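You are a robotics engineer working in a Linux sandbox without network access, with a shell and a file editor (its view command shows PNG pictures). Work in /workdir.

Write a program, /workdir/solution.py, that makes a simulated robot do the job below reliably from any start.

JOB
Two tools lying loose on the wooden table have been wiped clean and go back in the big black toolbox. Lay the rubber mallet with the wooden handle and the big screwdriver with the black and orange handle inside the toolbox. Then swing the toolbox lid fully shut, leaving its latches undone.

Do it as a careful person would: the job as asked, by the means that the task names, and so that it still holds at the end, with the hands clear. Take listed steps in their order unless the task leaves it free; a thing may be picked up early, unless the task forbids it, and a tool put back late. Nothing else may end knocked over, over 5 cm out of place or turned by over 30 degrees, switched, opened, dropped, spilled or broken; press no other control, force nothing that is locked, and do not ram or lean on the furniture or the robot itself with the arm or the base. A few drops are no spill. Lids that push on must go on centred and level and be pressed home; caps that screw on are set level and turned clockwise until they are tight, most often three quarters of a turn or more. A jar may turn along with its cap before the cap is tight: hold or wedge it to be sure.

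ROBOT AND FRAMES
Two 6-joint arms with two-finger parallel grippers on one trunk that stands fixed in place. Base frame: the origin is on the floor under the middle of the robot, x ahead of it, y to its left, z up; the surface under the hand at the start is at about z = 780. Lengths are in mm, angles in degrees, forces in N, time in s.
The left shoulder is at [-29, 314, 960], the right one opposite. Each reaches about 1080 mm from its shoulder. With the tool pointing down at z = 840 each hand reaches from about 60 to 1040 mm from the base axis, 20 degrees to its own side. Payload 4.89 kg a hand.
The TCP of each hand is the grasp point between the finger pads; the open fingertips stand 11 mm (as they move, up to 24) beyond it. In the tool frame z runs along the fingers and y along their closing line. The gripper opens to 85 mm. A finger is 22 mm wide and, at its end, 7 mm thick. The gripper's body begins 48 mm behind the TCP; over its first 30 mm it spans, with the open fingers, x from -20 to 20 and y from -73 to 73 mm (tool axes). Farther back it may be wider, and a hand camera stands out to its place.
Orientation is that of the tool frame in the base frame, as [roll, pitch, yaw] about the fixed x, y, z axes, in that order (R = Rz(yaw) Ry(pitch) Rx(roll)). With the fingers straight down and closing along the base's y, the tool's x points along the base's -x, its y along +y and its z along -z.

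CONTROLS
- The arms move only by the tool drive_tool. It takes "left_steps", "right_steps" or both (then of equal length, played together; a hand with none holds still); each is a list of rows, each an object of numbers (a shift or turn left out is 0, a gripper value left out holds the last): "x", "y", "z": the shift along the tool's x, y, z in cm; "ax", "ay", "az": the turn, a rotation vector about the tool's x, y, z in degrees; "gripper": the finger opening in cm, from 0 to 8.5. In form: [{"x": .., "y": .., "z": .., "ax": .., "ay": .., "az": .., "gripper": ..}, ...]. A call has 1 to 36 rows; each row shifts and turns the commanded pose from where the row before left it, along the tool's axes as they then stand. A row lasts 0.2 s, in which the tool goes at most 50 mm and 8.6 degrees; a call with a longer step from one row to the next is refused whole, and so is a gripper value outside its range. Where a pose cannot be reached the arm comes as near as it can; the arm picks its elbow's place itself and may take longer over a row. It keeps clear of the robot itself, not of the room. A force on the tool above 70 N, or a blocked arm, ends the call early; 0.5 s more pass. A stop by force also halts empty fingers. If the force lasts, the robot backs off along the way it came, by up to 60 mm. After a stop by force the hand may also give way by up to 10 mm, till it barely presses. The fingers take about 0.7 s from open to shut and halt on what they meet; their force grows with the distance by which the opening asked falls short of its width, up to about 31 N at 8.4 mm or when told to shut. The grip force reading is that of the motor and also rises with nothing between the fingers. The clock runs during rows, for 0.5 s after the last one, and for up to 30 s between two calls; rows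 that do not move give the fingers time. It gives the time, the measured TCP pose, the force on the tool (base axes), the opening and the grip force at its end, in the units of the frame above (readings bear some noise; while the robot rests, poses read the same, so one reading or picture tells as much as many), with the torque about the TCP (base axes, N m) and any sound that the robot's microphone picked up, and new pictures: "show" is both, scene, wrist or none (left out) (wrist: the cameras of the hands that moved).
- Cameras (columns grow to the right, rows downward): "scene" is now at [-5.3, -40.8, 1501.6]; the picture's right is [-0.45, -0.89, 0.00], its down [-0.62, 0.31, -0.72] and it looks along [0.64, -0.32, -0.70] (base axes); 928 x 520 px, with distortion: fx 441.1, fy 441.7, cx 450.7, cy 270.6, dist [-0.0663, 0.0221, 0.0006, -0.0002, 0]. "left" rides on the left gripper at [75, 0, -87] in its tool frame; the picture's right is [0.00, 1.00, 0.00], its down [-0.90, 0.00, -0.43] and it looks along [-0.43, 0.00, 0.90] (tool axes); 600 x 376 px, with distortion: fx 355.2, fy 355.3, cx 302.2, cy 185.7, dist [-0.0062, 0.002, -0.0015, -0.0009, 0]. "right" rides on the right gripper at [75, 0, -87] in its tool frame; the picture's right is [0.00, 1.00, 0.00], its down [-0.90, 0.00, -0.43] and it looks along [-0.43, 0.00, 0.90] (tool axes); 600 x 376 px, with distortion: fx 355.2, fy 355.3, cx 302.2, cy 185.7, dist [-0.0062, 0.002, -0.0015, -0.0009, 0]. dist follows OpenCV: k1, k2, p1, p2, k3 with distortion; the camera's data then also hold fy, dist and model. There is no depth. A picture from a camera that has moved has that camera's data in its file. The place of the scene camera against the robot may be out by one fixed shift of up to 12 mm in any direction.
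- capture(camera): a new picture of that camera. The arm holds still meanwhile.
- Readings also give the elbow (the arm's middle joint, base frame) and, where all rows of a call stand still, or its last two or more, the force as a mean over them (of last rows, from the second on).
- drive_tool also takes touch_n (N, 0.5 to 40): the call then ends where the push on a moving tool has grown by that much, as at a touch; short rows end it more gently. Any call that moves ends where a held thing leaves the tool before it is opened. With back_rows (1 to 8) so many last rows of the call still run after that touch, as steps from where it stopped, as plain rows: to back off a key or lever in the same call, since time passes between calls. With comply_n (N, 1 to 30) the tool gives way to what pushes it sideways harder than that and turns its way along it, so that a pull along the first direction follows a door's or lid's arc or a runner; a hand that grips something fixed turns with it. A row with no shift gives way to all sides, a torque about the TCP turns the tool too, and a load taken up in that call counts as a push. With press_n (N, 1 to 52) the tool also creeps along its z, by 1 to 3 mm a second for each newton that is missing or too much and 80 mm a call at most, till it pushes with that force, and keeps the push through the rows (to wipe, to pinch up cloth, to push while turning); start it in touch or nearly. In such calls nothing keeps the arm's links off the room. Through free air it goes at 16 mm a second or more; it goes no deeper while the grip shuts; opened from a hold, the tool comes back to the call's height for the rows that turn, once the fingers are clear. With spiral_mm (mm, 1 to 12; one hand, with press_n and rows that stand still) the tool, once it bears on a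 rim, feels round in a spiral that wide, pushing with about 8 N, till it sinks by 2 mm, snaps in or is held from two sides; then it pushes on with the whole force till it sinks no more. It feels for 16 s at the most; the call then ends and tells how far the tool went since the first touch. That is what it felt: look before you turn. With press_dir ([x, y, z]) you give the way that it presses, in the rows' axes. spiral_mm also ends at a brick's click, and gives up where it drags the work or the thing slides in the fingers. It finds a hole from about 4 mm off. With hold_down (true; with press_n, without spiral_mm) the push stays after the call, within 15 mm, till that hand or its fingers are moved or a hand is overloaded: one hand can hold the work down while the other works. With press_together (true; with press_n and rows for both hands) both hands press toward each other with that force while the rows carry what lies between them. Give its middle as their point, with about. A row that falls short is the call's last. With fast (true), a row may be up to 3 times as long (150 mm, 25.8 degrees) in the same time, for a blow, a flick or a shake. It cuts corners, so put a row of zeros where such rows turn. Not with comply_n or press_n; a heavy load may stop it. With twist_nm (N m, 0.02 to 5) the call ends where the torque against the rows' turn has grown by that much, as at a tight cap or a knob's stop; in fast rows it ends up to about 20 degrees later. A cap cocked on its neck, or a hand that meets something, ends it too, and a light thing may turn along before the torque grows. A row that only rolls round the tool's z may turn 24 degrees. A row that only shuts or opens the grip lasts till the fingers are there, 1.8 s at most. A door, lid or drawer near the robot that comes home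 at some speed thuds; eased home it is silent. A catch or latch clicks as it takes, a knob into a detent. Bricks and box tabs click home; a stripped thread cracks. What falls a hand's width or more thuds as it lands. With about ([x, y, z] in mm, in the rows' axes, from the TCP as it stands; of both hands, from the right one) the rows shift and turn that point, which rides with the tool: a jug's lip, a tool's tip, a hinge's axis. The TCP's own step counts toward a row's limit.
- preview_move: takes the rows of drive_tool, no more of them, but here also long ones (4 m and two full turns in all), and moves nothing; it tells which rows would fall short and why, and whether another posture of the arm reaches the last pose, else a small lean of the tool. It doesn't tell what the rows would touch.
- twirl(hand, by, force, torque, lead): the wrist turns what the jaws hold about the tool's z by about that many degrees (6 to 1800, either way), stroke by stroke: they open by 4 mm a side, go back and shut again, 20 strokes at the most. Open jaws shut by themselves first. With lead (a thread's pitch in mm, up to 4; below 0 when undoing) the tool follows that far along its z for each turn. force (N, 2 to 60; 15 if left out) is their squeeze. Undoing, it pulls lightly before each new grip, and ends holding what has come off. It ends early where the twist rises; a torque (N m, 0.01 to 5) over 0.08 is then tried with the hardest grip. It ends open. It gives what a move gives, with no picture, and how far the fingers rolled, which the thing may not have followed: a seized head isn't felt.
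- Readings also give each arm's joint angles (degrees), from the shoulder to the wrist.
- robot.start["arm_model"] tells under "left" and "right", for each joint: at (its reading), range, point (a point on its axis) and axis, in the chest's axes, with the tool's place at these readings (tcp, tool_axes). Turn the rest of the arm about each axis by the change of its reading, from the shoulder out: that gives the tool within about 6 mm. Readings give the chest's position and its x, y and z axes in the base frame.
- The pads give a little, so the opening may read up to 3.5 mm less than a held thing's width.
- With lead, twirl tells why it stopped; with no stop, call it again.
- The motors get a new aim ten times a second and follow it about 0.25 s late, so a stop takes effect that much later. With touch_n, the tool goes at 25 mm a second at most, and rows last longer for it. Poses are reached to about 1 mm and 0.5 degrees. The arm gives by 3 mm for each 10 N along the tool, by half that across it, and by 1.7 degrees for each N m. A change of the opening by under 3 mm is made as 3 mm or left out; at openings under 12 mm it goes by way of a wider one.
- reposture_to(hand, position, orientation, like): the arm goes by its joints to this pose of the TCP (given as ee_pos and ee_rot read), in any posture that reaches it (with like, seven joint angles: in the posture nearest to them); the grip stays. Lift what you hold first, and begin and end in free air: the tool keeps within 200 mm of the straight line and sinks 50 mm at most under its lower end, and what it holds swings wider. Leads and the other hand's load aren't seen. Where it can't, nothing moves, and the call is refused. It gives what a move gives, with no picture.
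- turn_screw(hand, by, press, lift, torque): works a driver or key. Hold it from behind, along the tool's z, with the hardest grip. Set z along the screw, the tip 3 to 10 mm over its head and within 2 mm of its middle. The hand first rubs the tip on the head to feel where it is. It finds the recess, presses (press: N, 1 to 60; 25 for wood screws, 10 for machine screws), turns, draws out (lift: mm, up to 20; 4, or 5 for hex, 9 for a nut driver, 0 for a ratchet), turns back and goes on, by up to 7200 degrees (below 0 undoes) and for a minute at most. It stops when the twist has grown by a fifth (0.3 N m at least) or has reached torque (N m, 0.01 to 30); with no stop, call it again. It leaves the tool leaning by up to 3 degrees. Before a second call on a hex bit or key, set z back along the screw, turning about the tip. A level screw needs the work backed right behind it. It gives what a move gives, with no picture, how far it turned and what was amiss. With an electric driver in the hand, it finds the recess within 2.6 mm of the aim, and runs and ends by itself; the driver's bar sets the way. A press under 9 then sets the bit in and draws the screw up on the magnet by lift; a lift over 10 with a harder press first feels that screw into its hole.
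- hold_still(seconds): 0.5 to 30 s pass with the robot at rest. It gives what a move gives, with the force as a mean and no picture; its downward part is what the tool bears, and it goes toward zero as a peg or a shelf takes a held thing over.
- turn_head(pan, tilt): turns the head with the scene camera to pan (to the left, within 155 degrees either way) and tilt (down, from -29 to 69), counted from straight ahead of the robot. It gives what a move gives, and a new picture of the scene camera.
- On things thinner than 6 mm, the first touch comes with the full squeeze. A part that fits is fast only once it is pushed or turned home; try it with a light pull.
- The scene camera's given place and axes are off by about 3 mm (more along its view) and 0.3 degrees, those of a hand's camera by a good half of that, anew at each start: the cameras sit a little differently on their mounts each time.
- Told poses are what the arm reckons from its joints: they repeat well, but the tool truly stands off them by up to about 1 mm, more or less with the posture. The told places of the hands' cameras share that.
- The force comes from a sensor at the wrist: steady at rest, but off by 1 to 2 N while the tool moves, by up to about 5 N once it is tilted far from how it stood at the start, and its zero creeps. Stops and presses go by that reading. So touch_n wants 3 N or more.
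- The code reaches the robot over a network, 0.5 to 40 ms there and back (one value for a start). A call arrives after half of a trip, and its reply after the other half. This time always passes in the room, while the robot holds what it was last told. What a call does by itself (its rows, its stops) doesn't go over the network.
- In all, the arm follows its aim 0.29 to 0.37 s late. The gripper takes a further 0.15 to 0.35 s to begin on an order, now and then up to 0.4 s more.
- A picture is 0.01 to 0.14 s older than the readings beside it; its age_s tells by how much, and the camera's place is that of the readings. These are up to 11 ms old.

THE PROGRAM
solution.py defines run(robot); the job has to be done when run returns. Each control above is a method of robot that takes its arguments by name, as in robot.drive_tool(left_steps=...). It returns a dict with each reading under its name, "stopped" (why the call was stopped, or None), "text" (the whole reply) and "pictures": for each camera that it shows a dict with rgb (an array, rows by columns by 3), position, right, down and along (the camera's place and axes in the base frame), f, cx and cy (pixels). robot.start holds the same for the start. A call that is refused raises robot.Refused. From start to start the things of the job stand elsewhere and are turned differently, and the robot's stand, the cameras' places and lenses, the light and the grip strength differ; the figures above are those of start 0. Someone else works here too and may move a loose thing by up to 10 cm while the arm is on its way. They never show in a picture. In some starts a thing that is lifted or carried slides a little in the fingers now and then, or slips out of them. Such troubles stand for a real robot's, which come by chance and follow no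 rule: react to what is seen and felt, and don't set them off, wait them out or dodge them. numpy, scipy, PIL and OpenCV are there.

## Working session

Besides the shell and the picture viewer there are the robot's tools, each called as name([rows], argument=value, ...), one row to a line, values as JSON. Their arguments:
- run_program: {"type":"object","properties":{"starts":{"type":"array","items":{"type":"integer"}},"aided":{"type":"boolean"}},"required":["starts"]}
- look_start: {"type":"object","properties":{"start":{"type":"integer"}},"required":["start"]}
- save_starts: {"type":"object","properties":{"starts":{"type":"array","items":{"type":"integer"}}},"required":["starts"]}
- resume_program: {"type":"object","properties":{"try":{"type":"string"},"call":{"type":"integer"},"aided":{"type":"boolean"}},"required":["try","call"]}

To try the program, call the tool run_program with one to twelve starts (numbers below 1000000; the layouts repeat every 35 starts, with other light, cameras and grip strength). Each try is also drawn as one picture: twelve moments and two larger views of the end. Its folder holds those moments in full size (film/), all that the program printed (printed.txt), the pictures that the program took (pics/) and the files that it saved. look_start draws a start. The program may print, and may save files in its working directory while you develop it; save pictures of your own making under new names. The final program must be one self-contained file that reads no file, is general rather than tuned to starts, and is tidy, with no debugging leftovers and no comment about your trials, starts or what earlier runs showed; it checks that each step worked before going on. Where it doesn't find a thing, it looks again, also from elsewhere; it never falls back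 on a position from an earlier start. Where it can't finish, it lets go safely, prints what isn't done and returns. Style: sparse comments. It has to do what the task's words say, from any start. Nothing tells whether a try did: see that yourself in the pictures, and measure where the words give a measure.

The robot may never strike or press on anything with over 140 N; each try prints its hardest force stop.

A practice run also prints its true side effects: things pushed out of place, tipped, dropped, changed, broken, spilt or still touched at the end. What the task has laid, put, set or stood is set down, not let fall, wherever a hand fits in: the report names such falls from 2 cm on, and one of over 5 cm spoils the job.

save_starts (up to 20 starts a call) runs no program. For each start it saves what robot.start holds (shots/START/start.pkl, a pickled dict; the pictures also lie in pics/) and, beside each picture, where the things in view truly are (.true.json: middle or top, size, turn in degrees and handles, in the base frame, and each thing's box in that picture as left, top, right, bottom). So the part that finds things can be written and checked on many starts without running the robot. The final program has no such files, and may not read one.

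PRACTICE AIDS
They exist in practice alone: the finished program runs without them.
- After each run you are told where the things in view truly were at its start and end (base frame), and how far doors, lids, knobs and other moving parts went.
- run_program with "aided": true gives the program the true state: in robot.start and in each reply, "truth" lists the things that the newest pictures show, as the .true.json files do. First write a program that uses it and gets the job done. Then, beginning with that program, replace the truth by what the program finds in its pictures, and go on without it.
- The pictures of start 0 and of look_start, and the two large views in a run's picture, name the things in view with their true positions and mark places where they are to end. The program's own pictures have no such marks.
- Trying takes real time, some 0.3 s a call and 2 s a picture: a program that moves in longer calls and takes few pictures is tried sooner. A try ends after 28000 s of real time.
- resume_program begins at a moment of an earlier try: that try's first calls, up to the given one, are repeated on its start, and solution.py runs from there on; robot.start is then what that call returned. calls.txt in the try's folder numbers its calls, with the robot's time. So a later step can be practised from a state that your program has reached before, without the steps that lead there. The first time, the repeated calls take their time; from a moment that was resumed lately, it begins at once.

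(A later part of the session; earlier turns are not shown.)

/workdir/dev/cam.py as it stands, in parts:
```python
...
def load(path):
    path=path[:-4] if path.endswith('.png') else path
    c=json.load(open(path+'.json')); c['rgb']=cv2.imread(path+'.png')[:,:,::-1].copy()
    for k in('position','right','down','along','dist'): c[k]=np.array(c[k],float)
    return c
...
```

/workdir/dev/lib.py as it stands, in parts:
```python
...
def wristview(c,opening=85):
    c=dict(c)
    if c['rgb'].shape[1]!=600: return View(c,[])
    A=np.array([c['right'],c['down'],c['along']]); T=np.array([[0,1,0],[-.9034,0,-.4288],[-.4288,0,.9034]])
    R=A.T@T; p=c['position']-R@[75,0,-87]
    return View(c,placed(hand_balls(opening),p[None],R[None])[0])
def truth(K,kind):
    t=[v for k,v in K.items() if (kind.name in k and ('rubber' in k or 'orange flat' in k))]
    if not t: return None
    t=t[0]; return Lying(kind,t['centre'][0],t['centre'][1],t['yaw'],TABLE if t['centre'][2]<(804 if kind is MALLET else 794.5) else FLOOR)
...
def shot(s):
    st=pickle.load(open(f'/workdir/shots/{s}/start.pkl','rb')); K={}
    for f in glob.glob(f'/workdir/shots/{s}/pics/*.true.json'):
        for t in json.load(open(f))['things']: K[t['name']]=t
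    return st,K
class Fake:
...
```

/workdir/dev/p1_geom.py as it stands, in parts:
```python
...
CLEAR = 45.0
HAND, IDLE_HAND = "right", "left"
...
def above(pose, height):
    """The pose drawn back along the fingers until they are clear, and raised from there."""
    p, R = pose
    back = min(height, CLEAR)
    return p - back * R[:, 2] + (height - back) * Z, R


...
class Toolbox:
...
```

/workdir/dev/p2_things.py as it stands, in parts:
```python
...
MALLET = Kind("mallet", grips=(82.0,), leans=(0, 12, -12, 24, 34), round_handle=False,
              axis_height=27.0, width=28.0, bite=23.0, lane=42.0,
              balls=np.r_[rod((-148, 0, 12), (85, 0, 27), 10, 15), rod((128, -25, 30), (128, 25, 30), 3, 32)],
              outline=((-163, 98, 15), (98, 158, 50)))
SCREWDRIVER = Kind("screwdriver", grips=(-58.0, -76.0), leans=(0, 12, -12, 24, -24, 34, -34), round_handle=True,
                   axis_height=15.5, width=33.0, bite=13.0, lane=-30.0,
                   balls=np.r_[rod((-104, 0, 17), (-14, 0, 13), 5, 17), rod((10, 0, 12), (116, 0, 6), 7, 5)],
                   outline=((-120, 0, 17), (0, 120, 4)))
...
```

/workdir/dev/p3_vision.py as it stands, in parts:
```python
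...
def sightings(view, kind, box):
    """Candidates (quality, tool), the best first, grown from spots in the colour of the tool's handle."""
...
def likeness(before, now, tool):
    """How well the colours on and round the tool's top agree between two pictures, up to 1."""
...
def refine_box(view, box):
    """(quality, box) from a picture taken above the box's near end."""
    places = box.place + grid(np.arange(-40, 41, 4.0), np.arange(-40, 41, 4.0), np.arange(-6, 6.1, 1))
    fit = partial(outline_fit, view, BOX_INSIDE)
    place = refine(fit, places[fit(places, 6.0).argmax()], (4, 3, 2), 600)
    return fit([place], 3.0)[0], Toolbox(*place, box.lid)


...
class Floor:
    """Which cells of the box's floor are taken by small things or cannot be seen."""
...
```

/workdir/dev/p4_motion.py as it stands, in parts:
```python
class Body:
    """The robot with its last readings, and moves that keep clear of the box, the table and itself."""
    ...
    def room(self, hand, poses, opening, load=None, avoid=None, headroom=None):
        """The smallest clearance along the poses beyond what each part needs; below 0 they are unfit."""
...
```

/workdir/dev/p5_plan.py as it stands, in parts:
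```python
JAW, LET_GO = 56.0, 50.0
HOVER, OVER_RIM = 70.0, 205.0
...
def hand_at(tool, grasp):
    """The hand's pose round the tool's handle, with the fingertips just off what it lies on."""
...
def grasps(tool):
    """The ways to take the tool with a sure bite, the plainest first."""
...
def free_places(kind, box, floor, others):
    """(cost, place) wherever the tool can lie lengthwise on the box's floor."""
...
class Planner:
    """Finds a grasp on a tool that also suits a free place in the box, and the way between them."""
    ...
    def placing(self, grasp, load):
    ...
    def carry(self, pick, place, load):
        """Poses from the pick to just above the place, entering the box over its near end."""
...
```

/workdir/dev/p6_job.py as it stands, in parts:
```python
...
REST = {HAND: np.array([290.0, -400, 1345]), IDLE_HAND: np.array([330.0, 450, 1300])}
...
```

```bash
cd /workdir && sed -n 300,562p solution.py; cat dev/lib.py; cat build.sh; cat dev/trace.py; ls dev
```

```text
    return Edge(np.linspace(start, end, count), outward, *rest)


def both_sides(start, end, count, *rest):
    return [edge(np.multiply(start, (1, side, 1)), np.multiply(end, (1, side, 1)), count, side * Y, *rest)
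            for side in (-1, 1)]


def mallet_side(side):
    handle = [edge((-145, 4 * side, 12), (-50, 3.5 * side, 18), 6, side * Y, 12, WOOD, 11),
              edge((-30, 3 * side, 20), (65, 3 * side, 26), 6, side * Y, 12, WOOD, 10.5)]
    head = [*[edge((127.5, 20 * side, 30), (127.5, 38 * side, 30), 3, way * X, 20, BLACK, 29.5, slack)
              for way, slack in ((-1, 0), (1, 25))],
            edge((118, 26 * side, 30), (137, 26 * side, 30), 3, side * Y, 40, BLACK, 28, 6)]
    return handle, head


# The parts of each tool, all of which have to show.
PARTS = {
    MALLET.name: [*mallet_side(-1), *mallet_side(1),
                  [edge((-150, -5, 12), (-150, 5, 12), 3, -X, 30, WOOD, 11, 4)],
                  [edge((127.5, -7, 30), (127.5, 7, 30), 3, -X, 20, RUBBER, 30)]],
    SCREWDRIVER.name: [[edge((-105, -4, 17), (-105, 4, 17), 3, -X, 6, ORANGE, 15.5),
                        edge((-106, -6, 31), (-106, 6, 31), 3, X, 5, ORANGE),
                        *both_sides((-112, 0, 17), (-108, 0, 17), 2, 6, ORANGE + BLACK, 14)],
                       [edge((s, -8, z), (s, 8, z), 4, way * X, 8, ORANGE)
                        for s, z, way in ((-79, 30, 1), (-56, 28, -1), (-39, 24, 1))],
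                       [*both_sides((6, 0, 10.5), (54, 0, 8), 5, 3.5, STEEL, 3.5),
                        *both_sides((66, 0, 7), (114, 0, 4.5), 5, 3.5, STEEL, 3.5)]]}
HANDLE_COLOUR = {MALLET.name: np.float32(WOOD[0]), SCREWDRIVER.name: np.float32(ORANGE[0])}

BOX_INSIDE = [*both_sides((-280, 115, FLOOR), (40, 115, FLOOR), 16, 30, LIGHTER),
              *[edge((-295, 129 * side, RIM), (200, 129 * side, RIM), 20, -side * Y, 4, LIGHTER) for side in (-1, 1)],
              *[edge((-325.5, 94 * side, RIM), (-325.5, 108 * side, RIM), 4, X, 4, LIGHTER) for side in (-1, 1)],
              *[edge((-335.5, 8 * side, RIM), (-335.5, 110 * side, RIM), 8, -X, 5, GREYER) for side in (-1, 1)]]
BOX_FOOT = [edge((-318, -100, TABLE), (-318, 100, TABLE), 10, -X, 30, BLACK),
            edge((-314, -116, TABLE + 20), (-322, -128, RIM - 25), 6, -Y, 30, BLACK)]


def lid_edges(angle, near_end_only=False):
    def along(start, end, count, outward, slack=0.0):
        points = Toolbox.on_lid(np.linspace(start, end, count), angle)
        return Edge(points, turn(X, angle) @ outward, 25, DARKER, slack=slack)

    near = [along((-318, 90, 69), (-318, 245, 69), 10, Z), along((-318, 274, 20), (-318, 266, 56), 4, Y, 6)]
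    if near_end_only:
        return near + [along((-334, 150, 1), (-334, 260, 1), 10, -Z)]
    return near + [along((-280, 283, 5), (300, 283, 5), 14, Y), along((334, 90, 1), (334, 260, 1), 6, X)]


def match(view, edges, places, gap, level, softness):
    """How well each edge fits at each place (x, y, yaw), from -1 to 1, and how much of it is in view."""
    counts = [len(e.points) for e in edges]
    points = np.concatenate([e.points for e in edges]).astype(np.float32)
    outward = np.repeat(np.float32([e.outward for e in edges]), counts, 0)
    reach = np.repeat(np.float32([(e.radius - min(e.slack + gap, e.depth), e.radius + e.slack + gap) for e in edges]),
                      counts, 0)
    fits, seen = [], []
    for chunk in np.array_split(np.asarray(places, float), len(places) // 3000 + 1):
        axes = turn(Z, chunk[:, 2:]).transpose(0, 2, 1).astype(np.float32)
        centres = points @ axes + np.float32(np.c_[chunk[:, :2], np.full(len(chunk), level)])[:, None]
        sight, normals = unit(centres - view.position), outward @ axes
        normals = unit(normals - sight * (normals * sight).sum(-1, keepdims=True))
        steps = view.sample(centres + normals * reach[:, :1]) - view.sample(centres + normals * reach[:, 1:])
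        scores = [np.tanh(np.max([step @ np.float32(w) for w in e.contrasts], 0) / softness)
                  for e, step in zip(edges, np.split(steps, np.cumsum(counts)[:-1], axis=1))]
        fits.append(np.stack([np.nan_to_num(score).mean(1) for score in scores], 1))
        seen.append(np.stack([np.isfinite(score).mean(1) for score in scores], 1))
    return np.concatenate(fits), np.concatenate(seen)


def grid(*axes):
    return np.stack(np.meshgrid(*axes, indexing="ij"), -1).reshape(-1, len(axes))


def refine(fit, place, gaps_mm, length):
    """Climbs to the best fit near the place, with ever narrower gaps across the edges."""
    offsets = grid(*[np.arange(-3, 4.0)] * 3)
    for gap in gaps_mm:
        places = place + offsets * 0.5 * gap * np.array([1, 1, np.degrees(2 / length)])
        score = fit(places, gap, softness=1.5)
        weight = np.exp((score - score.max()) / 0.008)
        place = weight @ places / weight.sum()
    return place


def outline_fit(view, edges, places, gap, softness=1.0):
    return match(view, edges, places, gap, 0.0, softness)[0].mean(1)


def tool_fit(view, kind, level, places, gap, softness=1.0):
    """The geometric mean of how well the tool's parts fit; what is out of view counts for little."""
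    parts = PARTS[kind.name]
    fit, seen = match(view, sum(parts, []), places, gap, level, softness)
    fits = np.split(fit + 0.25 * (1 - seen), np.cumsum([len(part) for part in parts])[:-1], axis=1)
    return np.prod([np.maximum(part.mean(1), 0.01) for part in fits], 0) ** (1 / len(parts))


def sightings(view, kind, box):
    """Candidates (quality, tool), the best first, grown from spots in the colour of the tool's handle."""
    xs, ys = np.arange(120, 1350, 4.0), np.arange(-1150, 750, 4.0)
    plan = view.sample(grid(xs, ys, [TABLE + 22]).reshape(len(xs), len(ys), 3))
    colour = plan @ HANDLE_COLOUR[kind.name]
    known = np.isfinite(colour).astype(np.float32)

    def blurred(sigma):
        return cv2.GaussianBlur(np.nan_to_num(colour), (0, 0), sigma) / (cv2.GaussianBlur(known, (0, 0), sigma) + 1e-3)

    spot = (blurred(2.0) - blurred(7.0)) * known
    rows, cols = np.nonzero((spot == cv2.dilate(spot, np.ones((13, 13)))) & (spot > 0.15))
    seeds = np.c_[xs[rows], ys[cols]][np.argsort(-spot[rows, cols])[:60]]
    start, end, _ = kind.outline[0]
    along, yaw = grid(np.arange(start + 9, end - 15, 12.0), np.arange(0, 360, 5.0)).T
    candidates = []
    for seed in seeds:
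        level = FLOOR if box.covers([*seed, 0]) else TABLE
        places = np.c_[seed[0] - along * cos(yaw), seed[1] - along * sin(yaw), yaw]
        score = tool_fit(view, kind, level, places, 9.0)
        candidates.append((score.max(), places[score.argmax()], level))
    found = []
    for _, place, level in sorted(candidates, key=lambda c: -c[0])[:8]:
        fit = partial(tool_fit, view, kind, level)
        x, y, yaw = refine(fit, place, (8, 5, 3, 2), kind.outline[-1][1] - start)
        found.append((fit([(x, y, yaw)], 4.0)[0], Lying(kind, x, y, wrap(yaw), level)))
    return sorted(found, key=lambda c: -c[0])


def likeness(before, now, tool):
    """How well the colours on and round the tool's top agree between two pictures, up to 1."""
    kind = tool.kind
    skin = Lying(kind, 0, 0, 0, 0).footprint(6)
    within = kind.balls[:, 3] ** 2 - ((skin[:, None, :2] - kind.balls[:, :2]) ** 2).sum(-1)
    skin[:, 2] = kind.balls[within.argmax(1), 2] + np.sqrt(np.maximum(within.max(1), 0))
    a, b = (view.sample(tool.to_base(skin)[None])[0] @ HANDLE_COLOUR[kind.name] for view in (before, now))
    shown = np.isfinite(a + b)
    return np.corrcoef(a[shown], b[shown])[0, 1] if shown.sum() > 20 else 0.0


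def find_box(view):
    """The best (quality, box) in a picture of the whole table, by the dark outline of the open box."""
    fit = partial(outline_fit, view, BOX_INSIDE[:2] + BOX_FOOT + lid_edges(LID_OPEN))
    places = grid(np.arange(650, 1300, 20.0), np.arange(-800, 400, 20.0), np.arange(-30, 31, 7.5))
    places = [refine(fit, place, (20, 12, 7), 600) for place in places[np.argsort(-fit(places, 25.0))[:6]]]
    quality = fit(places, 10.0)
    return quality.max(), Toolbox(*places[quality.argmax()])


def refine_box(view, box):
    """(quality, box) from a picture taken above the box's near end."""
    places = box.place + grid(np.arange(-40, 41, 4.0), np.arange(-40, 41, 4.0), np.arange(-6, 6.1, 1))
    fit = partial(outline_fit, view, BOX_INSIDE)
    place = refine(fit, places[fit(places, 6.0).argmax()], (4, 3, 2), 600)
    return fit([place], 3.0)[0], Toolbox(*place, box.lid)


def lid_angle(view, box):
    """(quality, angle) of the lid from a picture of its near end."""
    angles = np.arange(60, LID_OPEN + 6, 0.25)
    score = np.concatenate([outline_fit(view, lid_edges(a, True), [box.place], 3.0, softness=2.0) for a in angles])
    weight = np.exp((score - score.max()) / 0.02)
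    return score.max(), weight @ angles / weight.sum()


class Floor:
    """Which cells of the box's floor are taken by small things or cannot be seen."""
    CELL = 3.0

    def __init__(self, view, box):
        xs, ys = (np.arange(-half, half, self.CELL) for half in FLOOR_HALF - 6)
        self.corner = np.array([xs[0], ys[0]])
        plan = view.sample(box.to_base(grid(xs, ys, [FLOOR + 4])).reshape(len(xs), len(ys), 3))
        filled = np.where(np.isnan(plan), np.nanmedian(plan, (0, 1)), plan)
        odd = np.abs(plan - median_filter(filled, (13, 13, 1), mode="nearest")) / [0.25, 0.2, 0.2]
        self.taken = np.pad(~(odd.max(-1) < 1), 1, constant_values=True)

    def share_taken(self, local_points):
        cells = np.rint((local_points[..., :2] - self.corner) / self.CELL).astype(int) + 1
        rows, cols = np.moveaxis(np.clip(cells, 0, np.array(self.taken.shape) - 1), -1, 0)
        return self.taken[rows, cols].mean(-1)


class Body:
    """The robot with its last readings, and moves that keep clear of the box, the table and itself."""

    def __init__(self, robot):
        self.robot = robot
        self.readings = robot.start
        self.arms = {hand: Arm(hand, robot.start) for hand in ("left", "right")}
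        self.box = None

    def pose(self, hand):
        angles = self.readings[hand + "_ee_rot"]
        return (np.array(self.readings[hand + "_ee_pos"], float),
                Rotation.from_euler("xyz", angles, degrees=True).as_matrix())

    def opening(self, hand):
        return self.readings[hand + "_gripper_width"]

    def balls(self, hand):
        p, R = self.pose(hand)
        _, inner, outer = self.arms[hand].solve(p[None], R[None])
        balls = np.r_[inner[0], outer[0], placed(hand_balls(self.opening(hand)), p[None], R[None])[0]]
        return balls[np.isfinite(balls).all(1)]

    def room(self, hand, poses, opening, load=None, avoid=None, headroom=None):
        """The smallest clearance along the poses beyond what each part needs; below 0 they are unfit."""
        arm = self.arms[hand]
        at, length = interpolate(poses, 20, 6)
        P, R = at(np.linspace(0, length, int(length) + 2))
        joints, inner, outer = arm.solve(P, R)
        if not arm.within_limits(joints).all() or np.abs(np.diff(joints, axis=0)).max() > 30:
            return -np.inf
        tool = placed(hand_balls(opening), P, R)
        cargo = tool[:, :1] if load is None else placed(load, P, R)
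        moving = np.concatenate([outer, tool, cargo], 1)
        others = np.r_[self.balls("left" if hand == "right" else "right"), HEAD_MAST]
        spare = [gaps(moving[:, 10:], inner) - 22, gaps(np.concatenate([inner[:, 7:], moving], 1), others[None]) - 25,
                 outer[..., 2] - outer[..., 3] - TABLE - 90, tool[:, :6, 2] - tool[:, :6, 3] - TABLE - 40]
        if self.box is not None:
            for balls, margin in ((outer, 16), (tool, 7), (cargo, 10)):
                spare.append(self.box.distance(balls[..., :3]) - balls[..., 3] - margin)
        if avoid is not None:
            spare.append(gaps(np.concatenate([tool, cargo], 1), avoid[None]) - 4)
        if headroom is not None:
            spare.append(moving[..., 2] - moving[..., 3] - TABLE - headroom)
        return min(s.min() for s in spare)

    def route(self, hand, start, end, opening, load=None, vias=None, headroom=40):
        """Poses from start to end through free air, or None."""
        (p0, R0), (p1, R1) = start, end
        arm = self.arms[hand]
        swing = wrap(np.degrees(Rotation.from_matrix(R1 @ R0.T).as_euler("zyx")[0]))
        if vias is None:
            around = [arm.base * [1, 1, 0] + turn(Z, a) @ X * r + Z * z
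                      for z in (1080, 1300) for r in (380, 480) for a in np.arange(-60, 61, 30)]
            around += [p + Z * height for p in (p0, p1) for height in (80, 160, 280)]
            vias = [(p0 + p1) / 2] + sorted(around, key=lambda v: np.linalg.norm(v - p0) + np.linalg.norm(v - p1))
        for via in vias:
            for total in (swing, swing - np.copysign(360, swing)):
                rest = Rotation.from_matrix((turn(Z, total) @ R0).T @ R1).as_rotvec()
                for stops in ([(p0, 0), (via, 0.5), (p1, 1)], [(p0, 0), (via, 1), (p1, 1)],
                              [(p0, 0), (via, 0), (via, 1), (p1, 1)], [(p0, 0), (via, 0), (p1, 1)]):
                    poses = [start]
                    for (a, f), (b, g) in zip(stops, stops[1:]):
                        for t in (0.25, 0.5, 0.75, 1):
                            part = f + t * (g - f)
                            axes = turn(Z, total * part) @ R0 @ Rotation.from_rotvec(rest * part).as_matrix()
                            poses.append((a + t * (b - a), axes))
                    if self.room(hand, poses, opening, load, headroom=headroom) >= 0:
                        return poses[1:]
        return None

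    def drive(self, hand, rows, **options):
        self.readings = self.robot.drive_tool(**{hand + "_steps": rows}, **options)
        return self.readings["stopped"]

    def follow(self, hand, poses, step=36.0, twist=7.0, **options):
        """Drives through the poses, easing in and out; returns why it was stopped, or None."""
        p, R = self.pose(hand)
        at, length = interpolate([(p, R)] + list(poses), step, twist)
        done = 0.0
        while done < length:
            part = min(length - done, 32.0)
import os,pickle,glob,json,sys,time
src=''.join(open(f'/workdir/dev/{n}.py').read() for n in('p1_geom','p2_things','p3_vision','p4_motion','p5_plan','p6_job'))
exec(compile(src,'lib_src','exec'))
TOOL_EDGES={n:sum(p,[]) for n,p in PARTS.items()}
np.set_printoptions(precision=1,suppress=True,linewidth=170)
def wristview(c,opening=85):
    c=dict(c)
    if c['rgb'].shape[1]!=600: return View(c,[])
    A=np.array([c['right'],c['down'],c['along']]); T=np.array([[0,1,0],[-.9034,0,-.4288],[-.4288,0,.9034]])
    R=A.T@T; p=c['position']-R@[75,0,-87]
    return View(c,placed(hand_balls(opening),p[None],R[None])[0])
def truth(K,kind):
    t=[v for k,v in K.items() if (kind.name in k and ('rubber' in k or 'orange flat' in k))]
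    if not t: return None
    t=t[0]; return Lying(kind,t['centre'][0],t['centre'][1],t['yaw'],TABLE if t['centre'][2]<(804 if kind is MALLET else 794.5) else FLOOR)
def err(t,T):
    d=(np.array([t.x-T.x,t.y-T.y,0])@turn(Z,T.yaw))[:2]; return np.r_[d,wrap(t.yaw-T.yaw)]
def shot(s):
    st=pickle.load(open(f'/workdir/shots/{s}/start.pkl','rb')); K={}
    for f in glob.glob(f'/workdir/shots/{s}/pics/*.true.json'):
        for t in json.load(open(f))['things']: K[t['name']]=t
    return st,K
class Fake:
    def __init__(s,st): s.start=st
def draw(view,edges,place,level=0,im=None,col=(0,255,0)):
    if im is None:
        im=(255*(view.picture['rgb']/255.)**.6).astype(np.uint8)[:,:,::-1].copy(); im[np.isnan(view.features[...,0]),0]=160
    for e in edges:
        u,v=view.project(e.points@turn(Z,place[2]).T+[place[0],place[1],level])
        for a,b in zip(u,v): cv2.circle(im,(int(round(a)),int(round(b))),1,col,-1)
    return im
#!/bin/sh
cd /workdir && cat dev/p1_geom.py dev/p2_things.py dev/p3_vision.py dev/p4_motion.py dev/p5_plan.py dev/p6_job.py "$@" > solution.py && python3 -c "import ast;ast.parse(open('solution.py').read())"


# ---- dev tracing
import functools, pickle, time
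def _log(*a):
    with open('log.txt','a') as f: print(*a,file=f)
def heading_of(axes): return np.degrees(np.arctan2(axes[1, 0], axes[0, 0]))
def _fmt(v):
    if isinstance(v,Lying): return f'{v.kind.name}({v.x:.0f},{v.y:.0f},{v.yaw:.0f},{v.level:.0f})'
    if isinstance(v,Kind): return v.name
    if isinstance(v,Plan): return f'Plan({tuple(v.grasp)} goal {_fmt(v.goal)} place {v.place[0].round()} h{heading_of(v.place[1]):.0f} n{len(v.carry)})'
    if isinstance(v,Toolbox): return f'box{v.place.round(1)}'
    if isinstance(v,View): return 'view'
    if isinstance(v,(float,np.floating)): return f'{v:.2f}'
    if isinstance(v,np.ndarray): return str(v.round()) if v.size<5 else '.'
    if isinstance(v,(list,tuple)): return '['+' '.join(_fmt(a) for a in v[:3])+']'
    if isinstance(v,(Job,Body)): return ''
    return str(v)[:60]
_D=[0]
def _wrap(f):
    @functools.wraps(f)
    def g(*a,**k):
        _log('  '*_D[0]+f.__name__,*map(_fmt,a)) if f.__qualname__.startswith('Job') else None
        _D[0]+=1; t0=time.process_time()
        try: r=f(*a,**k)
        finally: _D[0]-=1
        _log('  '*_D[0]+f.__name__,'->',_fmt(r),'(%.1fs)'%(time.process_time()-t0)); return r
    return g
for _n in 'find_box inspect locate take lower bring lies_in_box choose_plan stow swing_lid lid_is_home'.split(): setattr(Job,_n,_wrap(getattr(Job,_n)))
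for _n in 'likeness refine_box lid_angle sightings find_box'.split(): globals()[_n]=_wrap(globals()[_n])
_drive=Body.drive
def _d(self,h,rows,**o):
    r=_drive(self,h,rows,**o); L=self.readings
    _log('  '*_D[0]+f'. {h[0]} n{len(rows)} t{L["time_s"]}',L[h+'_ee_pos'],L[h+'_ee_rot'],'F',L[h+'_ft_force'],'w',L[h+'_gripper_width'],L[h+'_grasp_force'],*o.items(),('STOP '+r[:110]) if r else '',*[l for l in L['text'].split('\n') if 'heard' in l.lower()])
    return r
Body.drive=_d
_view=Job.view; _N=[0]
def _v(self,*a):
    v=_view(self,*a); _N[0]+=1; _log('  '*_D[0]+f'pic {_N[0]}',*a)
    pickle.dump((v.picture,{},[]),open(f'p{_N[0]:02d}.pkl','wb')); return v
Job.view=_v
base.py
cam.py
e1.py
e2.py
e3.py
e4.py
e4a.py
faults.json
faults.py
lib.py
p1_geom.py
p2_things.py
p3_old.py
p3_vision.py
p4_motion.py
p5_plan.py
p6_job.py
rep.py
show.py
sub.py
t1.py
t10.py
t10b.py
t11.py
t12.py
t13.py
t14.py
t15.py
t16.py
t17.py
t18.py
t19.py
t2.py
t20.py
t21.py
t3.py
t4.py
t5.py
t6.py
t7.py
t8.py
t9.py
trace.py
v26.png
v28.png
```

save_starts(starts=[28,22,29])

```text
shots/28: start.pkl, pics/000_scene.true.json, pics/000_right.true.json, pics/000_left.true.json
shots/22: start.pkl, pics/000_scene.true.json, pics/000_right.true.json, pics/000_left.true.json
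shots/29: start.pkl, pics/000_scene.true.json, pics/000_right.true.json, pics/000_left.true.json
```

```bash
cd /workdir && cat runs/014_start28/pics/007_right.json; echo; ls runs/014_start28/pics; cat dev/t20.py dev/t21.py; cat dev/t17.py; nproc
```

```text
{"position": [498.3, -485.7, 1319.5], "right": [0.0008, 1.0, -0.0007], "down": [0.9036, -0.0005, 0.4283], "along": [0.4283, -0.0009, -0.9036], "f": 355.2, "cx": 302.2, "cy": 185.7, "fy": 355.3, "dist": [-0.0062, 0.002, -0.0015, -0.0009, 0], "model": "radial", "age_s": 0.024}
000_left.json
000_left.png
000_right.json
000_right.png
000_scene.json
000_scene.png
003_scene.json
003_scene.png
004_scene.json
004_scene.png
005_right.json
005_right.png
007_right.json
007_right.png
010_right.json
010_right.png
015_right.json
015_right.png
019_right.json
019_right.png
030_right.json
030_right.png
049_right.json
049_right.png
051_right.json
051_right.png
054_right.json
054_right.png
057_right.json
057_right.png
059_right.json
059_right.png
072_right.json
072_right.png
073_right.json
073_right.png
075_right.json
075_right.png
078_right.json
078_right.png
080_right.json
080_right.png
091_right.json
091_right.png
import sys; sys.argv=[sys.argv[0]]+sys.argv[1:]
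__name__='x'; exec(open('dev/t19.py').read())
n=WHICH[0]; kind=KINDS[n]; rows={}
for f,tag,state,box in dataset(sys.argv[2:]):
    if not state[n] or (tag.startswith('close') and not tag.endswith(n)): continue
    v=wristview(pickle.load(open(f,'rb'))[0]); T=Lying(kind,*state[n])
    if match(v,TOOL_EDGES[n],[T[1:4]],4.,T.level,1.)[1].mean()<.9: continue
    p=refine(partial(tool_fit,v,kind,T.level),np.array(T[1:4]),(8,5,3,2),300)
    rows.setdefault(tag+('-in' if T.level==FLOOR else ''),[]).append(match(v,TOOL_EDGES[n],[p],4.,T.level,1.)[0][0])
for k,r in sorted(rows.items()): r=np.array(r); print(k,len(r)); print('  mean',r.mean(0)); print('  min ',r.min(0))
exec(open('dev/lib.py').read())
import re
np.set_printoptions(precision=2)
R=[]
for d in sorted(glob.glob('runs/01[012]_*')+glob.glob('runs/009_*')):
    L=open(d+'/log.txt').read().split('\n'); box=None
    for i,l in enumerate(L):
        m=re.search(r'refine_box -> \[0\.[89]\d box\[(.*?)\]',l)
        if m: box=Toolbox(*map(float,m.group(1).split()))
        if 'lid_angle' in l and 'FAULT box' not in ''.join(L):
            n=int(L[i-1].split()[1]); v=wristview(pickle.load(open(f'{d}/p{n:02d}.pkl','rb'))[0])
            q,a=lid_angle(v,box); R.append((q,a,d,v,box)); break
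R.sort(key=lambda r:r[0]); ims=[]
print(np.array([r[0] for r in R]),np.array([r[1] for r in R]))
for q,a,d,v,box in R[:5]+R[-1:]:
    print(d,q,a,match(v,lid_edges(a,True),[box.place],3.,0,2.))
    ims.append(draw(v,lid_edges(a,True),box.place))
cv2.imwrite('v/a.png',np.vstack([np.hstack(ims[:3]),np.hstack(ims[3:])]))
exec(open('dev/lib.py').read())
np.set_printoptions(precision=2)
for f in sorted(glob.glob('runs/00[47]*/p*_lid*.pkl')):
    c,K,_=pickle.load(open(f,'rb')); v=wristview(c); box=Toolbox(*K['toolbox'].get('top',K['toolbox'].get('centre'))[:2],0)
    print(f[5:],np.array(lid_angle(v,box)),np.array([match(v,lid_edges(a,True),[box.place],3.,softness=2.)[0].mean() for a in(0,5,20,60,80,100,112)]))
for s in range(20):
    st,K=shot(s); b=Body(Fake(st)); out=[]
    for h,p in(('left',[330,450,1300.]),('right',[290,-400,1345.])):
        z=b.pose(h)[0][2]; r=b.route(h,b.pose(h),(np.array(p),pointing_down()),85,headroom=min(z,p[2])-TABLE-40); out.append((b.pose(h)[0].round(),r is not None and len(r)))
        b.readings=dict(b.readings); b.readings[h+'_ee_pos']=p; b.readings[h+'_ee_rot']=[180,0,180]
    print(s,out)
2
```

```bash
cd /workdir && cat > dev/t22.py <<'E'
exec(open('dev/lib.py').read())
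def pic(run,n):
    c=json.load(open(f'runs/{run}/pics/{n}.json')); c['rgb']=cv2.imread(f'runs/{run}/pics/{n}.png')[:,:,::-1].copy(); return c
if __name__=='__main__':
    st,K=shot(28); b=Body(Fake(st)); b.readings=dict(b.readings)
    for h,p in REST.items(): b.readings[h+'_ee_pos']=p; b.readings[h+'_ee_rot']=[180,0,180]
    v=wristview(pic('014_start28','007_right')); q,box=refine_box(v,Toolbox(900,-496,0)); b.box=box; fl=Floor(v,box)
    c=wristview(pic('014_start28','010_right')); q,tool=sightings(c,MALLET,box)[0]; print(q,tool[1:],box.place)
    print('likeness',likeness(c,wristview(pic('014_start28','015_right'),56),tool))
    sd=truth(K,SCREWDRIVER)
    goals=free_places(MALLET,box,fl,sd.balls); print(len(goals))
    P=Planner(b,tool,goals,sd.balls)
    for g in grasps(tool):
        t0=time.time(); pick=hand_at(tool,g); r=b.room(HAND,[above(pick,HOVER),above(pick,CLEAR),pick],JAW,avoid=sd.balls)
        if r<0: print(g,'pick',r); continue
        balls=tool.balls; load=np.c_[(balls[:,:3]-pick[0])@pick[1],balls[:,3]]
        pl=P.placing(g,load); t1=time.time()
        car=pl and P.carry(pick,pl[0],load)
        print(g,'room %.0f'%r,'place',pl and np.array(pl[1][1:]),'carry',car and len(car),'%.1f %.1f'%(t1-t0,time.time()-t1))
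        if car: break
E
python3 dev/t22.py
```

```text
0.7336202713913694 (np.float64(522.9930592801311), np.float64(-767.8973689326746), np.float64(163.17668672058954), 780.0) [ 898.3 -498.9    0.1]
likeness 0.5465294559767048
337
Grasp(along=82.0, flip=0, lean=0, roll=0) room 36 place [ 778.2 -459.1  180.1  784. ] carry None 0.0 3.6
Grasp(along=82.0, flip=0, lean=0, roll=6) room 38 place [ 778.2 -467.1  180.1  784. ] carry None 0.0 3.3
Grasp(along=82.0, flip=0, lean=0, roll=-6) room 38 place [ 778.2 -459.1  180.1  784. ] carry None 0.0 3.3
Grasp(along=82.0, flip=0, lean=12, roll=0) room 2 place [ 778.2 -459.1  180.1  784. ] carry None 0.0 3.5
Grasp(along=82.0, flip=0, lean=-12, roll=0) room 35 place [ 798.2 -459.   180.1  784. ] carry None 0.0 3.5
Grasp(along=82.0, flip=0, lean=0, roll=11) room 39 place [ 778.2 -475.1  180.1  784. ] carry None 0.1 3.4
Grasp(along=82.0, flip=0, lean=0, roll=-11) room 39 place [ 778.2 -459.1  180.1  784. ] carry None 0.0 3.5
Grasp(along=82.0, flip=0, lean=12, roll=6) pick -8.194644327924493
Grasp(along=82.0, flip=0, lean=12, roll=-6) room 10 place [ 778.2 -459.1  180.1  784. ] carry None 0.0 3.6
Grasp(along=82.0, flip=0, lean=-12, roll=6) room 37 place [ 798.2 -467.   180.1  784. ] carry None 0.0 3.7
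Grasp(along=82.0, flip=0, lean=-12, roll=-6) room 37 place [ 798.2 -459.   180.1  784. ] carry None 0.0 4.1
Grasp(along=82.0, flip=0, lean=24, roll=0) pick -57.23952474084217
Grasp(along=82.0, flip=0, lean=0, roll=18) room 39 place [ 778.2 -483.1  180.1  784. ] carry None 0.1 3.9
Grasp(along=82.0, flip=0, lean=0, roll=-18) room 39 place [ 778.2 -451.1  180.1  784. ] carry None 0.1 4.1
Grasp(along=82.0, flip=0, lean=12, roll=11) pick -14.89059900006513
Grasp(along=82.0, flip=0, lean=12, roll=-11) room 19 place [ 778.2 -459.1  180.1  784. ] carry None 0.0 4.0
Grasp(along=82.0, flip=0, lean=-12, roll=11) room 39 place [ 798.2 -475.   180.1  784. ] carry None 0.1 3.8
Grasp(along=82.0, flip=0, lean=-12, roll=-11) room 39 place [ 798.2 -459.   180.1  784. ] carry None 0.0 4.4
Grasp(along=82.0, flip=0, lean=24, roll=6) pick -67.35485146881229
Grasp(along=82.0, flip=0, lean=24, roll=-6) pick -43.30610633316708
Grasp(along=82.0, flip=0, lean=34, roll=0) pick -68.76910914897627
Grasp(along=82.0, flip=180, lean=0, roll=0) room 16 place [ 778.2 -459.1    0.1  784. ] carry None 0.0 4.9
Grasp(along=82.0, flip=0, lean=12, roll=18) pick -13.167277013869295
Grasp(along=82.0, flip=0, lean=12, roll=-18) room 39 place [ 778.2 -451.1  180.1  784. ] carry None 0.1 4.4
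Grasp(along=82.0, flip=0, lean=-12, roll=18) room 39 place [ 798.2 -483.   180.1  784. ] carry None 0.1 4.1
Grasp(along=82.0, flip=0, lean=-12, roll=-18) room 39 place [ 798.2 -459.   180.1  784. ] carry None 0.0 4.3
Grasp(along=82.0, flip=0, lean=24, roll=11) pick -72.67976974751713
Grasp(along=82.0, flip=0, lean=24, roll=-11) pick -19.757627629854078
Grasp(along=82.0, flip=0, lean=34, roll=6) pick -77.10716325464381
Grasp(along=82.0, flip=0, lean=34, roll=-6) pick -53.45056437459823
Grasp(along=82.0, flip=180, lean=0, roll=6) room 27 place [ 778.2 -467.1    0.1  784. ] carry None 0.0 4.8
Grasp(along=82.0, flip=180, lean=0, roll=-6) room 7 place [ 778.2 -459.1    0.1  784. ] carry None 0.0 4.1
Grasp(along=82.0, flip=180, lean=12, roll=0) room 2 place [ 778.2 -459.1    0.1  784. ] carry None 0.0 2.0
Grasp(along=82.0, flip=180, lean=-12, roll=0) room 35 place [ 768.2 -459.1    0.1  784. ] carry 13 0.0 3.4
```

```bash
cd /workdir && cp solution.py dev/clean_014.txt && ./build.sh dev/trace.py && echo ok
```

```text
ok
```

run_program(starts=[28])

```text
start 28: the program ran to its end; ended at 509 s after 107 calls; force stops 0; side effects: none; picture: runs/016_start28/film.png
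truly, at the start (base frame, mm): rubber mallet middle [528.0, -767.0, 802.0], turned 164.0 degrees; toolbox top [900.0, -496.0, 784.0], turned 90.0 degrees; black and orange flat screwdriver middle [247.0, -134.0, 792.0], turned 119.0 degrees; toolbox lid middle [900.0, -743.0, 1046.0], turned to 112.0 degrees (shut 0.0, open 112.0)
truly, at the end (base frame, mm): rubber mallet middle [781.0, -472.0, 806.0], turned 179.0 degrees; toolbox top [900.0, -496.0, 784.0], turned 90.0 degrees; black and orange flat screwdriver middle [789.0, -541.0, 797.0], turned -179.0 degrees; toolbox lid middle [900.0, -496.0, 983.0], turned to -0.0 degrees (shut 0.0, open 112.0)
truly, parts that move: toolbox lid turns from 0 (shut) to 112 (open) degrees: 112 at the start, -0 to 112 on the way, -0 at the end; chair-end toolbox latch turns from 0 (shut) to 165 (open) degrees: 165 at the start, 165 to 165 on the way, 165 at the end; bit case lid turns from 0 (shut) to 100 (open) degrees: -0 at the start, -0 to -0 on the way, -0 at the end; bit case clasp turns from 0 (shut) to 85 (open) degrees: 0 at the start, 0 to 0 on the way, 0 at the end; front-end toolbox latch turns from 0 (shut) to 165 (open) degrees: 165 at the start, 165 to 165 on the way, 165 at the end; combination pliers arm turns from 0 (shut) to 38 (open) degrees: 0 at the start, 0 to 0 on the way, 0 at the end; carrying handle turns from 0 (shut) to 90 (open) degrees: -0 at the start, -0 to -0 on the way, -0 at the end
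Both tools lie in the toolbox and its lid is shut.
```

```bash
cd /workdir && ./build.sh && cut -c1-260 runs/015_start28/log.txt | head -90
```

```text
cut: runs/015_start28/log.txt: No such file or directory
```

```bash
cd /workdir && ls runs | tail -4; cut -c1-250 runs/016_start28/log.txt | head -150
```

```text
014_start29
014_start30
014_start31
016_start28
find_box 
  . l n13 t3.3 [329.1, 450.3, 1300.1] [180.0, 0.2, 179.9] F [-0.3, -0.1, 0.4] w 85.1 0.1 
  . r n4 t4.8 [289.8, -399.7, 1345.4] [-180.0, -0.1, 180.0] F [0.1, 1.1, -0.1] w 85.1 0.1 
  pic 1 scene
  pic 2
  find_box -> [0.65 box[ 907.4 -493.8    0. ]] (0.4s)
  . r n10 t9.1 [577.9, -494.3, 1230.9] [-180.0, -0.1, 180.0] F [0.1, 0.7, 0.1] w 85.1 0.0 
  pic 3
  refine_box -> [0.90 box[ 897.5 -499.     0. ]] (0.1s)
find_box -> [view view] (0.7s)
sightings -> [[0.66 mallet(529,-762,162,780)] [0.66 mallet(529,-762,162,780)] [0.51 mallet(825,-196,170,780)]] (1.0s)
sightings -> [[0.69 mallet(521,-769,164,780)] [0.69 mallet(521,-769,164,780)] [0.69 mallet(521,-769,164,780)]] (0.9s)
sightings -> [[0.71 screwdriver(247,-130,119,780)] [0.71 screwdriver(247,-130,119,780)] [0.55 screwdriver(1178,-146,14,780)]] (0.4s)
sightings -> [[0.76 screwdriver(245,-138,119,780)] [0.76 screwdriver(245,-138,119,780)] [0.42 screwdriver(933,-141,178,780)]] (0.2s)
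stow  mallet
  locate  mallet
    inspect  mallet(521,-769,164,780)
      . r n10 t14.5 [414.4, -737.3, 1039.6] [179.9, 0.2, 163.5] F [0.6, 0.9, -0.7] w 85.1 0.0 
      pic 4
      sightings -> [[0.74 mallet(523,-769,163,780)] [0.74 mallet(523,-769,163,780)] [0.74 mallet(523,-769,163,780)]] (0.4s)
    inspect -> mallet(523,-769,163,780) (0.5s)
  locate -> mallet(523,-769,163,780) (0.5s)
  choose_plan  mallet(523,-769,163,780) []
  choose_plan -> Plan((82.0, 180, -12, 0) goal mallet(767,-459,0,784) place [ 850. -459.  812.] h-180 n13) (98.9s)
  take  mallet(523,-769,163,780) [[ 444. -745.  808.] .]
    . r n1 t46.0 [414.4, -737.2, 1039.6] [-179.9, 0.2, 163.4] F [0.7, 0.8, 0.0] w 55.9 0.2 
    . r n25 t51.7 [435.6, -741.5, 877.5] [-179.9, -12.1, -16.9] F [-0.1, 1.8, -0.3] w 55.9 0.1 
    pic 5
    likeness -> 0.54 (0.0s)
  take -> False (0.1s)
  locate  mallet
    inspect  mallet(523,-769,163,780)
      . r n25 t57.4 [416.4, -736.9, 1040.1] [-180.0, -0.2, 163.3] F [0.2, 0.2, -0.2] w 56.2 0.2 
      . r n1 t58.8 [416.5, -736.9, 1040.2] [-180.0, -0.2, 163.3] F [0.3, 0.0, -0.4] w 85.1 0.1 
      pic 6
      sightings -> [[0.73 mallet(523,-768,163,780)] [0.73 mallet(523,-768,163,780)] [0.73 mallet(523,-768,163,780)]] (0.4s)
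    inspect -> mallet(523,-768,163,780) (0.4s)
  locate -> mallet(523,-768,163,780) (0.4s)
  choose_plan  mallet(523,-768,163,780) [[82.00 180 -12]]
  choose_plan -> Plan((82.0, 180, -12, 0) goal mallet(767,-459,0,784) place [ 850. -459.  812.] h-180 n13) (88.5s)
  take  mallet(523,-768,163,780) [[ 445. -744.  808.] .]
    . r n1 t90.1 [416.5, -736.9, 1040.1] [-180.0, -0.2, 163.3] F [0.3, 0.3, -0.3] w 56.2 0.1 
    . r n25 t95.8 [435.5, -741.3, 877.0] [-180.0, -11.9, -16.9] F [-0.3, 1.3, 0.4] w 56.2 0.1 
    . r n16 t98.8 [440.2, -742.7, 834.4] [-180.0, -11.9, -16.8] F [-0.3, 0.7, -0.8] w 56.2 0.0 ('touch_n', 8) STOP stopped in row 12 (right hand): the force on the tool changed by as much as was asked; the commanded pose now 
    . r n12 t101.8 [429.9, -739.0, 1033.5] [-180.0, -11.9, -16.8] F [-0.3, 0.7, -0.9] w 56.2 0.1 
  take -> False (0.0s)
  locate  mallet
    inspect  mallet(523,-768,163,780)
      . r n25 t107.5 [415.7, -736.3, 1040.5] [179.8, 0.2, 163.0] F [0.0, 0.4, -0.3] w 56.2 0.0 
      . r n1 t108.8 [415.9, -735.2, 1040.4] [179.8, 0.2, 162.9] F [-0.2, 0.2, -0.5] w 85.1 0.0 
      pic 7
      sightings -> [[0.73 mallet(522,-768,163,780)] [0.73 mallet(522,-768,163,780)] [0.73 mallet(522,-768,163,780)]] (0.4s)
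    inspect -> mallet(522,-768,163,780) (0.4s)
  locate -> mallet(522,-768,163,780) (0.4s)
  choose_plan  mallet(522,-768,163,780) [[82.00 180 -12] [82.00 180 -12]]
  choose_plan -> Plan((82.0, 180, 0, 18) goal mallet(777,-483,0,784) place [ 859. -480.  820.] h-180 n13) (119.6s)
  take  mallet(522,-768,163,780) [[ 442. -746.  816.] .]
    . r n1 t140.2 [415.9, -735.2, 1040.4] [179.8, 0.2, 162.9] F [-0.2, 0.1, -0.3] w 56.2 0.1 
    . r n25 t145.9 [438.2, -760.6, 883.3] [-162.0, 0.1, -16.8] F [-1.0, 0.7, -0.1] w 56.2 0.1 
    . r n16 t149.3 [441.3, -751.4, 831.6] [-162.0, 0.0, -17.1] F [-0.8, 0.3, -0.5] w 56.2 0.0 ('touch_n', 8) STOP stopped in row 14 (right hand): the force on the tool changed by as much as was asked; the commanded pose now 
    . r n12 t152.3 [436.9, -764.2, 1029.4] [-162.1, -0.1, -17.1] F [-1.1, 0.3, -0.3] w 56.2 0.1 
  take -> False (0.0s)
  locate  mallet
    inspect  mallet(522,-768,163,780)
      . r n25 t158.0 [415.1, -735.6, 1039.8] [-179.9, 0.1, 163.2] F [-0.6, -0.5, 0.1] w 56.2 0.0 
      . r n1 t159.5 [415.1, -735.5, 1039.9] [-179.9, 0.1, 163.2] F [-0.2, -0.1, 0.2] w 85.1 0.0 
      pic 8
      sightings -> [[0.73 mallet(522,-768,163,780)] [0.73 mallet(522,-768,163,780)] [0.73 mallet(522,-768,163,780)]] (0.4s)
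    inspect -> mallet(522,-768,163,780) (0.4s)
  locate -> mallet(522,-768,163,780) (0.4s)
  choose_plan  mallet(522,-768,163,780) [[82.00 180 -12] [82.00 180 -12] [82.00 180 0]]
  choose_plan -> Plan((82.0, 180, -12, 0) goal mallet(767,-459,0,784) place [ 850. -459.  812.] h-180 n13) (143.1s)
  take  mallet(522,-768,163,780) [[ 443. -744.  808.] .]
    . r n1 t191.0 [415.1, -735.6, 1039.9] [-179.9, 0.1, 163.2] F [-0.2, -0.3, 0.1] w 56.2 0.1 
    . r n25 t196.7 [434.2, -740.7, 877.4] [179.7, -12.0, -17.3] F [-0.3, 1.2, 0.0] w 56.2 0.0 
    . r n16 t199.3 [436.6, -742.1, 841.6] [-179.7, -12.1, -17.4] F [0.9, 1.2, -0.7] w 55.9 0.1 ('touch_n', 8) STOP stopped in row 11 (right hand): the force on the tool changed by as much as was asked; the commanded pose now 
    . r n12 t202.4 [428.4, -739.1, 1041.4] [-179.7, -12.1, -17.4] F [0.3, 1.2, -0.7] w 56.2 0.0 
  take -> False (0.1s)
  locate  mallet
    inspect  mallet(522,-768,163,780)
      . r n25 t208.1 [414.9, -735.5, 1040.2] [179.8, -0.3, 163.0] F [-0.4, 0.4, 0.5] w 56.2 0.1 
      . r n1 t209.5 [414.9, -735.5, 1040.2] [179.8, -0.3, 163.0] F [-0.2, 0.4, 0.4] w 85.1 0.0 
      pic 9
      sightings -> [[0.75 mallet(521,-768,162,780)] [0.75 mallet(521,-768,162,780)] [0.75 mallet(521,-768,162,780)]] (0.4s)
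    inspect -> mallet(521,-768,162,780) (0.5s)
  locate -> mallet(521,-768,162,780) (0.5s)
  choose_plan  mallet(521,-768,162,780) [[82.00 180 -12] [82.00 180 -12] [82.00 180 0]]
  choose_plan -> Plan((82.0, 180, -12, 0) goal mallet(767,-459,0,784) place [ 850. -459.  812.] h-180 n13) (137.9s)
  take  mallet(521,-768,162,780) [[ 443. -743.  808.] .]
    . r n1 t241.0 [414.9, -735.5, 1040.2] [179.8, -0.3, 163.0] F [-0.5, 0.6, 0.8] w 56.2 0.1 
    . r n25 t246.7 [433.7, -741.4, 877.5] [179.7, -12.1, -17.6] F [-0.2, 1.9, 0.1] w 56.2 0.1 
    . r n17 t249.4 [436.3, -741.7, 841.5] [-179.9, -12.1, -17.7] F [0.5, 1.6, 0.6] w 56.2 0.1 ('touch_n', 8) STOP stopped in row 11 (right hand): the force on the tool changed by as much as was asked; the commanded pose now 
    . r n12 t252.5 [427.3, -738.5, 1041.1] [-180.0, -12.2, -17.6] F [-0.3, 1.2, -0.7] w 56.2 0.0 
  take -> False (0.0s)
  locate  mallet
    inspect  mallet(521,-768,162,780)
      . r n25 t258.2 [414.6, -735.0, 1039.9] [179.8, -0.3, 162.6] F [0.6, 0.8, 0.3] w 56.2 0.0 
      . r n1 t259.7 [414.6, -734.9, 1040.0] [179.8, -0.3, 162.6] F [0.3, 0.6, 0.7] w 85.1 0.0 
      pic 10
      sightings -> [[0.74 mallet(521,-769,162,780)] [0.74 mallet(521,-769,162,780)] [0.74 mallet(521,-769,162,780)]] (0.4s)
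    inspect -> mallet(521,-769,162,780) (0.4s)
  locate -> mallet(521,-769,162,780) (0.4s)
  choose_plan  mallet(521,-769,162,780) [[82.00 180 -12] [82.00 180 -12] [82.00 180 0]]
  choose_plan -> Plan((82.0, 180, -12, 0) goal mallet(767,-459,0,784) place [ 850. -459.  812.] h-180 n13) (139.4s)
  take  mallet(521,-769,162,780) [[ 442. -743.  808.] .]
    . r n1 t290.9 [414.6, -734.9, 1039.9] [179.8, -0.3, 162.6] F [0.9, 0.1, 0.3] w 56.2 0.0 
    . r n25 t296.6 [433.2, -740.5, 877.9] [179.7, -12.0, -17.9] F [-0.2, 1.3, -0.2] w 56.2 0.1 
    . r n17 t299.9 [438.1, -742.8, 828.1] [180.0, -12.0, -17.8] F [0.1, 1.7, -0.8] w 56.2 0.1 ('touch_n', 8) STOP stopped in row 14 (right hand): the force on the tool changed by as much as was asked; the commanded pose now 
    . r n12 t303.0 [429.0, -739.9, 1028.1] [180.0, -12.1, -17.8] F [0.2, 1.6, -1.1] w 56.2 0.0 
  take -> False (0.0s)
  locate  mallet
    inspect  mallet(521,-769,162,780)
      . r n25 t308.7 [414.4, -734.6, 1039.8] [179.9, 0.1, 162.5] F [-0.1, 0.0, 0.5] w 56.2 0.2 
      . r n1 t310.1 [414.4, -734.6, 1039.9] [179.9, 0.1, 162.5] F [0.0, 0.3, 0.4] w 85.1 0.0 
      pic 11
      sightings -> [[0.73 mallet(519,-769,162,780)] [0.73 mallet(519,-769,162,780)] [0.73 mallet(519,-769,162,780)]] (0.4s)
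    inspect -> mallet(519,-769,162,780) (0.4s)
  locate -> mallet(519,-769,162,780) (0.4s)
  choose_plan  mallet(519,-769,162,780) [[82.00 180 -12] [82.00 180 -12] [82.00 180 0]]
  choose_plan -> Plan((82.0, 0, 0, 11) goal mallet(777,-475,180,784) place [ 695. -474.  817.] h-180 n17) (23.5s)
  take  mallet(519,-769,162,780) [[ 441. -742.  813.] .]
    . r n1 t335.6 [414.4, -734.6, 1039.9] [179.9, 0.1, 162.5] F [-0.1, 0.2, 0.5] w 56.2 0.1 
    . r n6 t337.4 [443.6, -733.5, 881.5] [-169.1, -0.4, 162.1] F [0.4, 0.5, 0.9] w 56.2 0.0 
    . r n16 t341.0 [441.6, -740.6, 822.1] [-169.1, 0.2, 161.6] F [0.4, 0.1, 0.7] w 56.2 0.0 ('touch_n', 8) STOP stopped in row 15 (right hand): the force on the tool changed by as much as was asked; the commanded pose now 
    . r n12 t344.1 [444.4, -731.6, 1021.3] [-169.1, 0.2, 161.6] F [0.6, 0.3, 0.4] w 56.2 0.0 
  take -> False (0.0s)
  locate  mallet
    inspect  mallet(519,-769,162,780)
      . r n4 t345.5 [412.7, -734.1, 1040.4] [-179.9, 0.0, 162.2] F [0.1, 0.8, 0.0] w 56.2 0.1 
      . r n1 t347.0 [412.7, -734.1, 1040.4] [-179.9, 0.0, 162.2] F [0.4, 0.7, -0.2] w 85.1 0.1 
      pic 12
      sightings -> [[0.73 mallet(519,-769,162,780)] [0.73 mallet(519,-769,162,780)] [0.73 mallet(519,-769,162,780)]] (0.3s)
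    inspect -> mallet(519,-769,162,780) (0.4s)
  locate -> mallet(519,-769,162,780) (0.4s)
  choose_plan  mallet(519,-769,162,780) [[82.00 180 -12] [82.00 180 -12] [82.00 180 0]]
  choose_plan -> Plan((82.0, 0, 0, 11) goal mallet(777,-475,180,784) place [ 695. -474.  817.] h-180 n17) (21.1s)
  take  mallet(519,-769,162,780) [[ 441. -742.  813.] .]
    . r n1 t370.0 [412.7, -734.1, 1040.4] [-179.9, 0.0, 162.2] F [0.1, 0.8, -0.1] w 56.2 0.1 
    . r n6 t371.9 [443.1, -734.8, 881.2] [-169.2, -0.1, 161.6] F [0.7, 0.3, 1.0] w 56.2 0.1 
    . r n16 t375.7 [441.5, -742.2, 812.3] [-168.7, 0.1, 161.9] F [0.6, 0.5, 1.5] w 56.2 0.0 ('touch_n', 8) 
    . r n1 t377.2 [441.4, -741.7, 812.0] [-168.7, 0.0, 161.9] F [0.8, 1.6, 1.2] w 26.6 27.0 
  take -> True (0.0s)
  bring  mallet Plan((82.0, 0, 0, 11) goal mallet(777,-475,180,784) place [ 695. -474.  817.] h-180 n17)
    . r n6 t379.1 [443.9, -734.2, 857.6] [-169.1, 0.1, 162.0] F [0.1, 0.5, -4.7] w 26.6 26.9 
    . r n34 t386.5 [644.3, -446.2, 1019.9] [-169.0, -0.1, 179.8] F [0.1, 0.5, -5.2] w 25.2 26.8 
    . r n4 t388.0 [696.4, -466.3, 1020.2] [-169.0, -0.1, 179.8] F [-0.4, 0.2, -4.5] w 25.2 27.0 
    . r n22 t395.2 [696.6, -465.7, 861.5] [-169.0, 0.0, 179.8] F [1.2, 1.0, -4.7] w 25.2 26.6 ('touch_n', 10) 
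    lower  mallet [[ 695. -474.  817.] .]
      . r n16 t398.2 [695.5, -472.0, 828.0] [-168.6, -0.2, -179.9] F [0.5, -0.1, -3.6] w 25.2 26.9 ('touch_n', 8) STOP stopped in row 12 (right hand): the force on the tool changed by as much as was asked; the commanded pose now 
      . r n12 t401.3 [696.0, -471.0, 826.5] [-167.7, -0.5, -179.8] F [1.8, 1.3, 8.1] w 25.2 27.4 ('press_n', 14) ('press_dir', [-0.003490651415223732, 0.19765613618296846, 0.9802652024742675]) 
```

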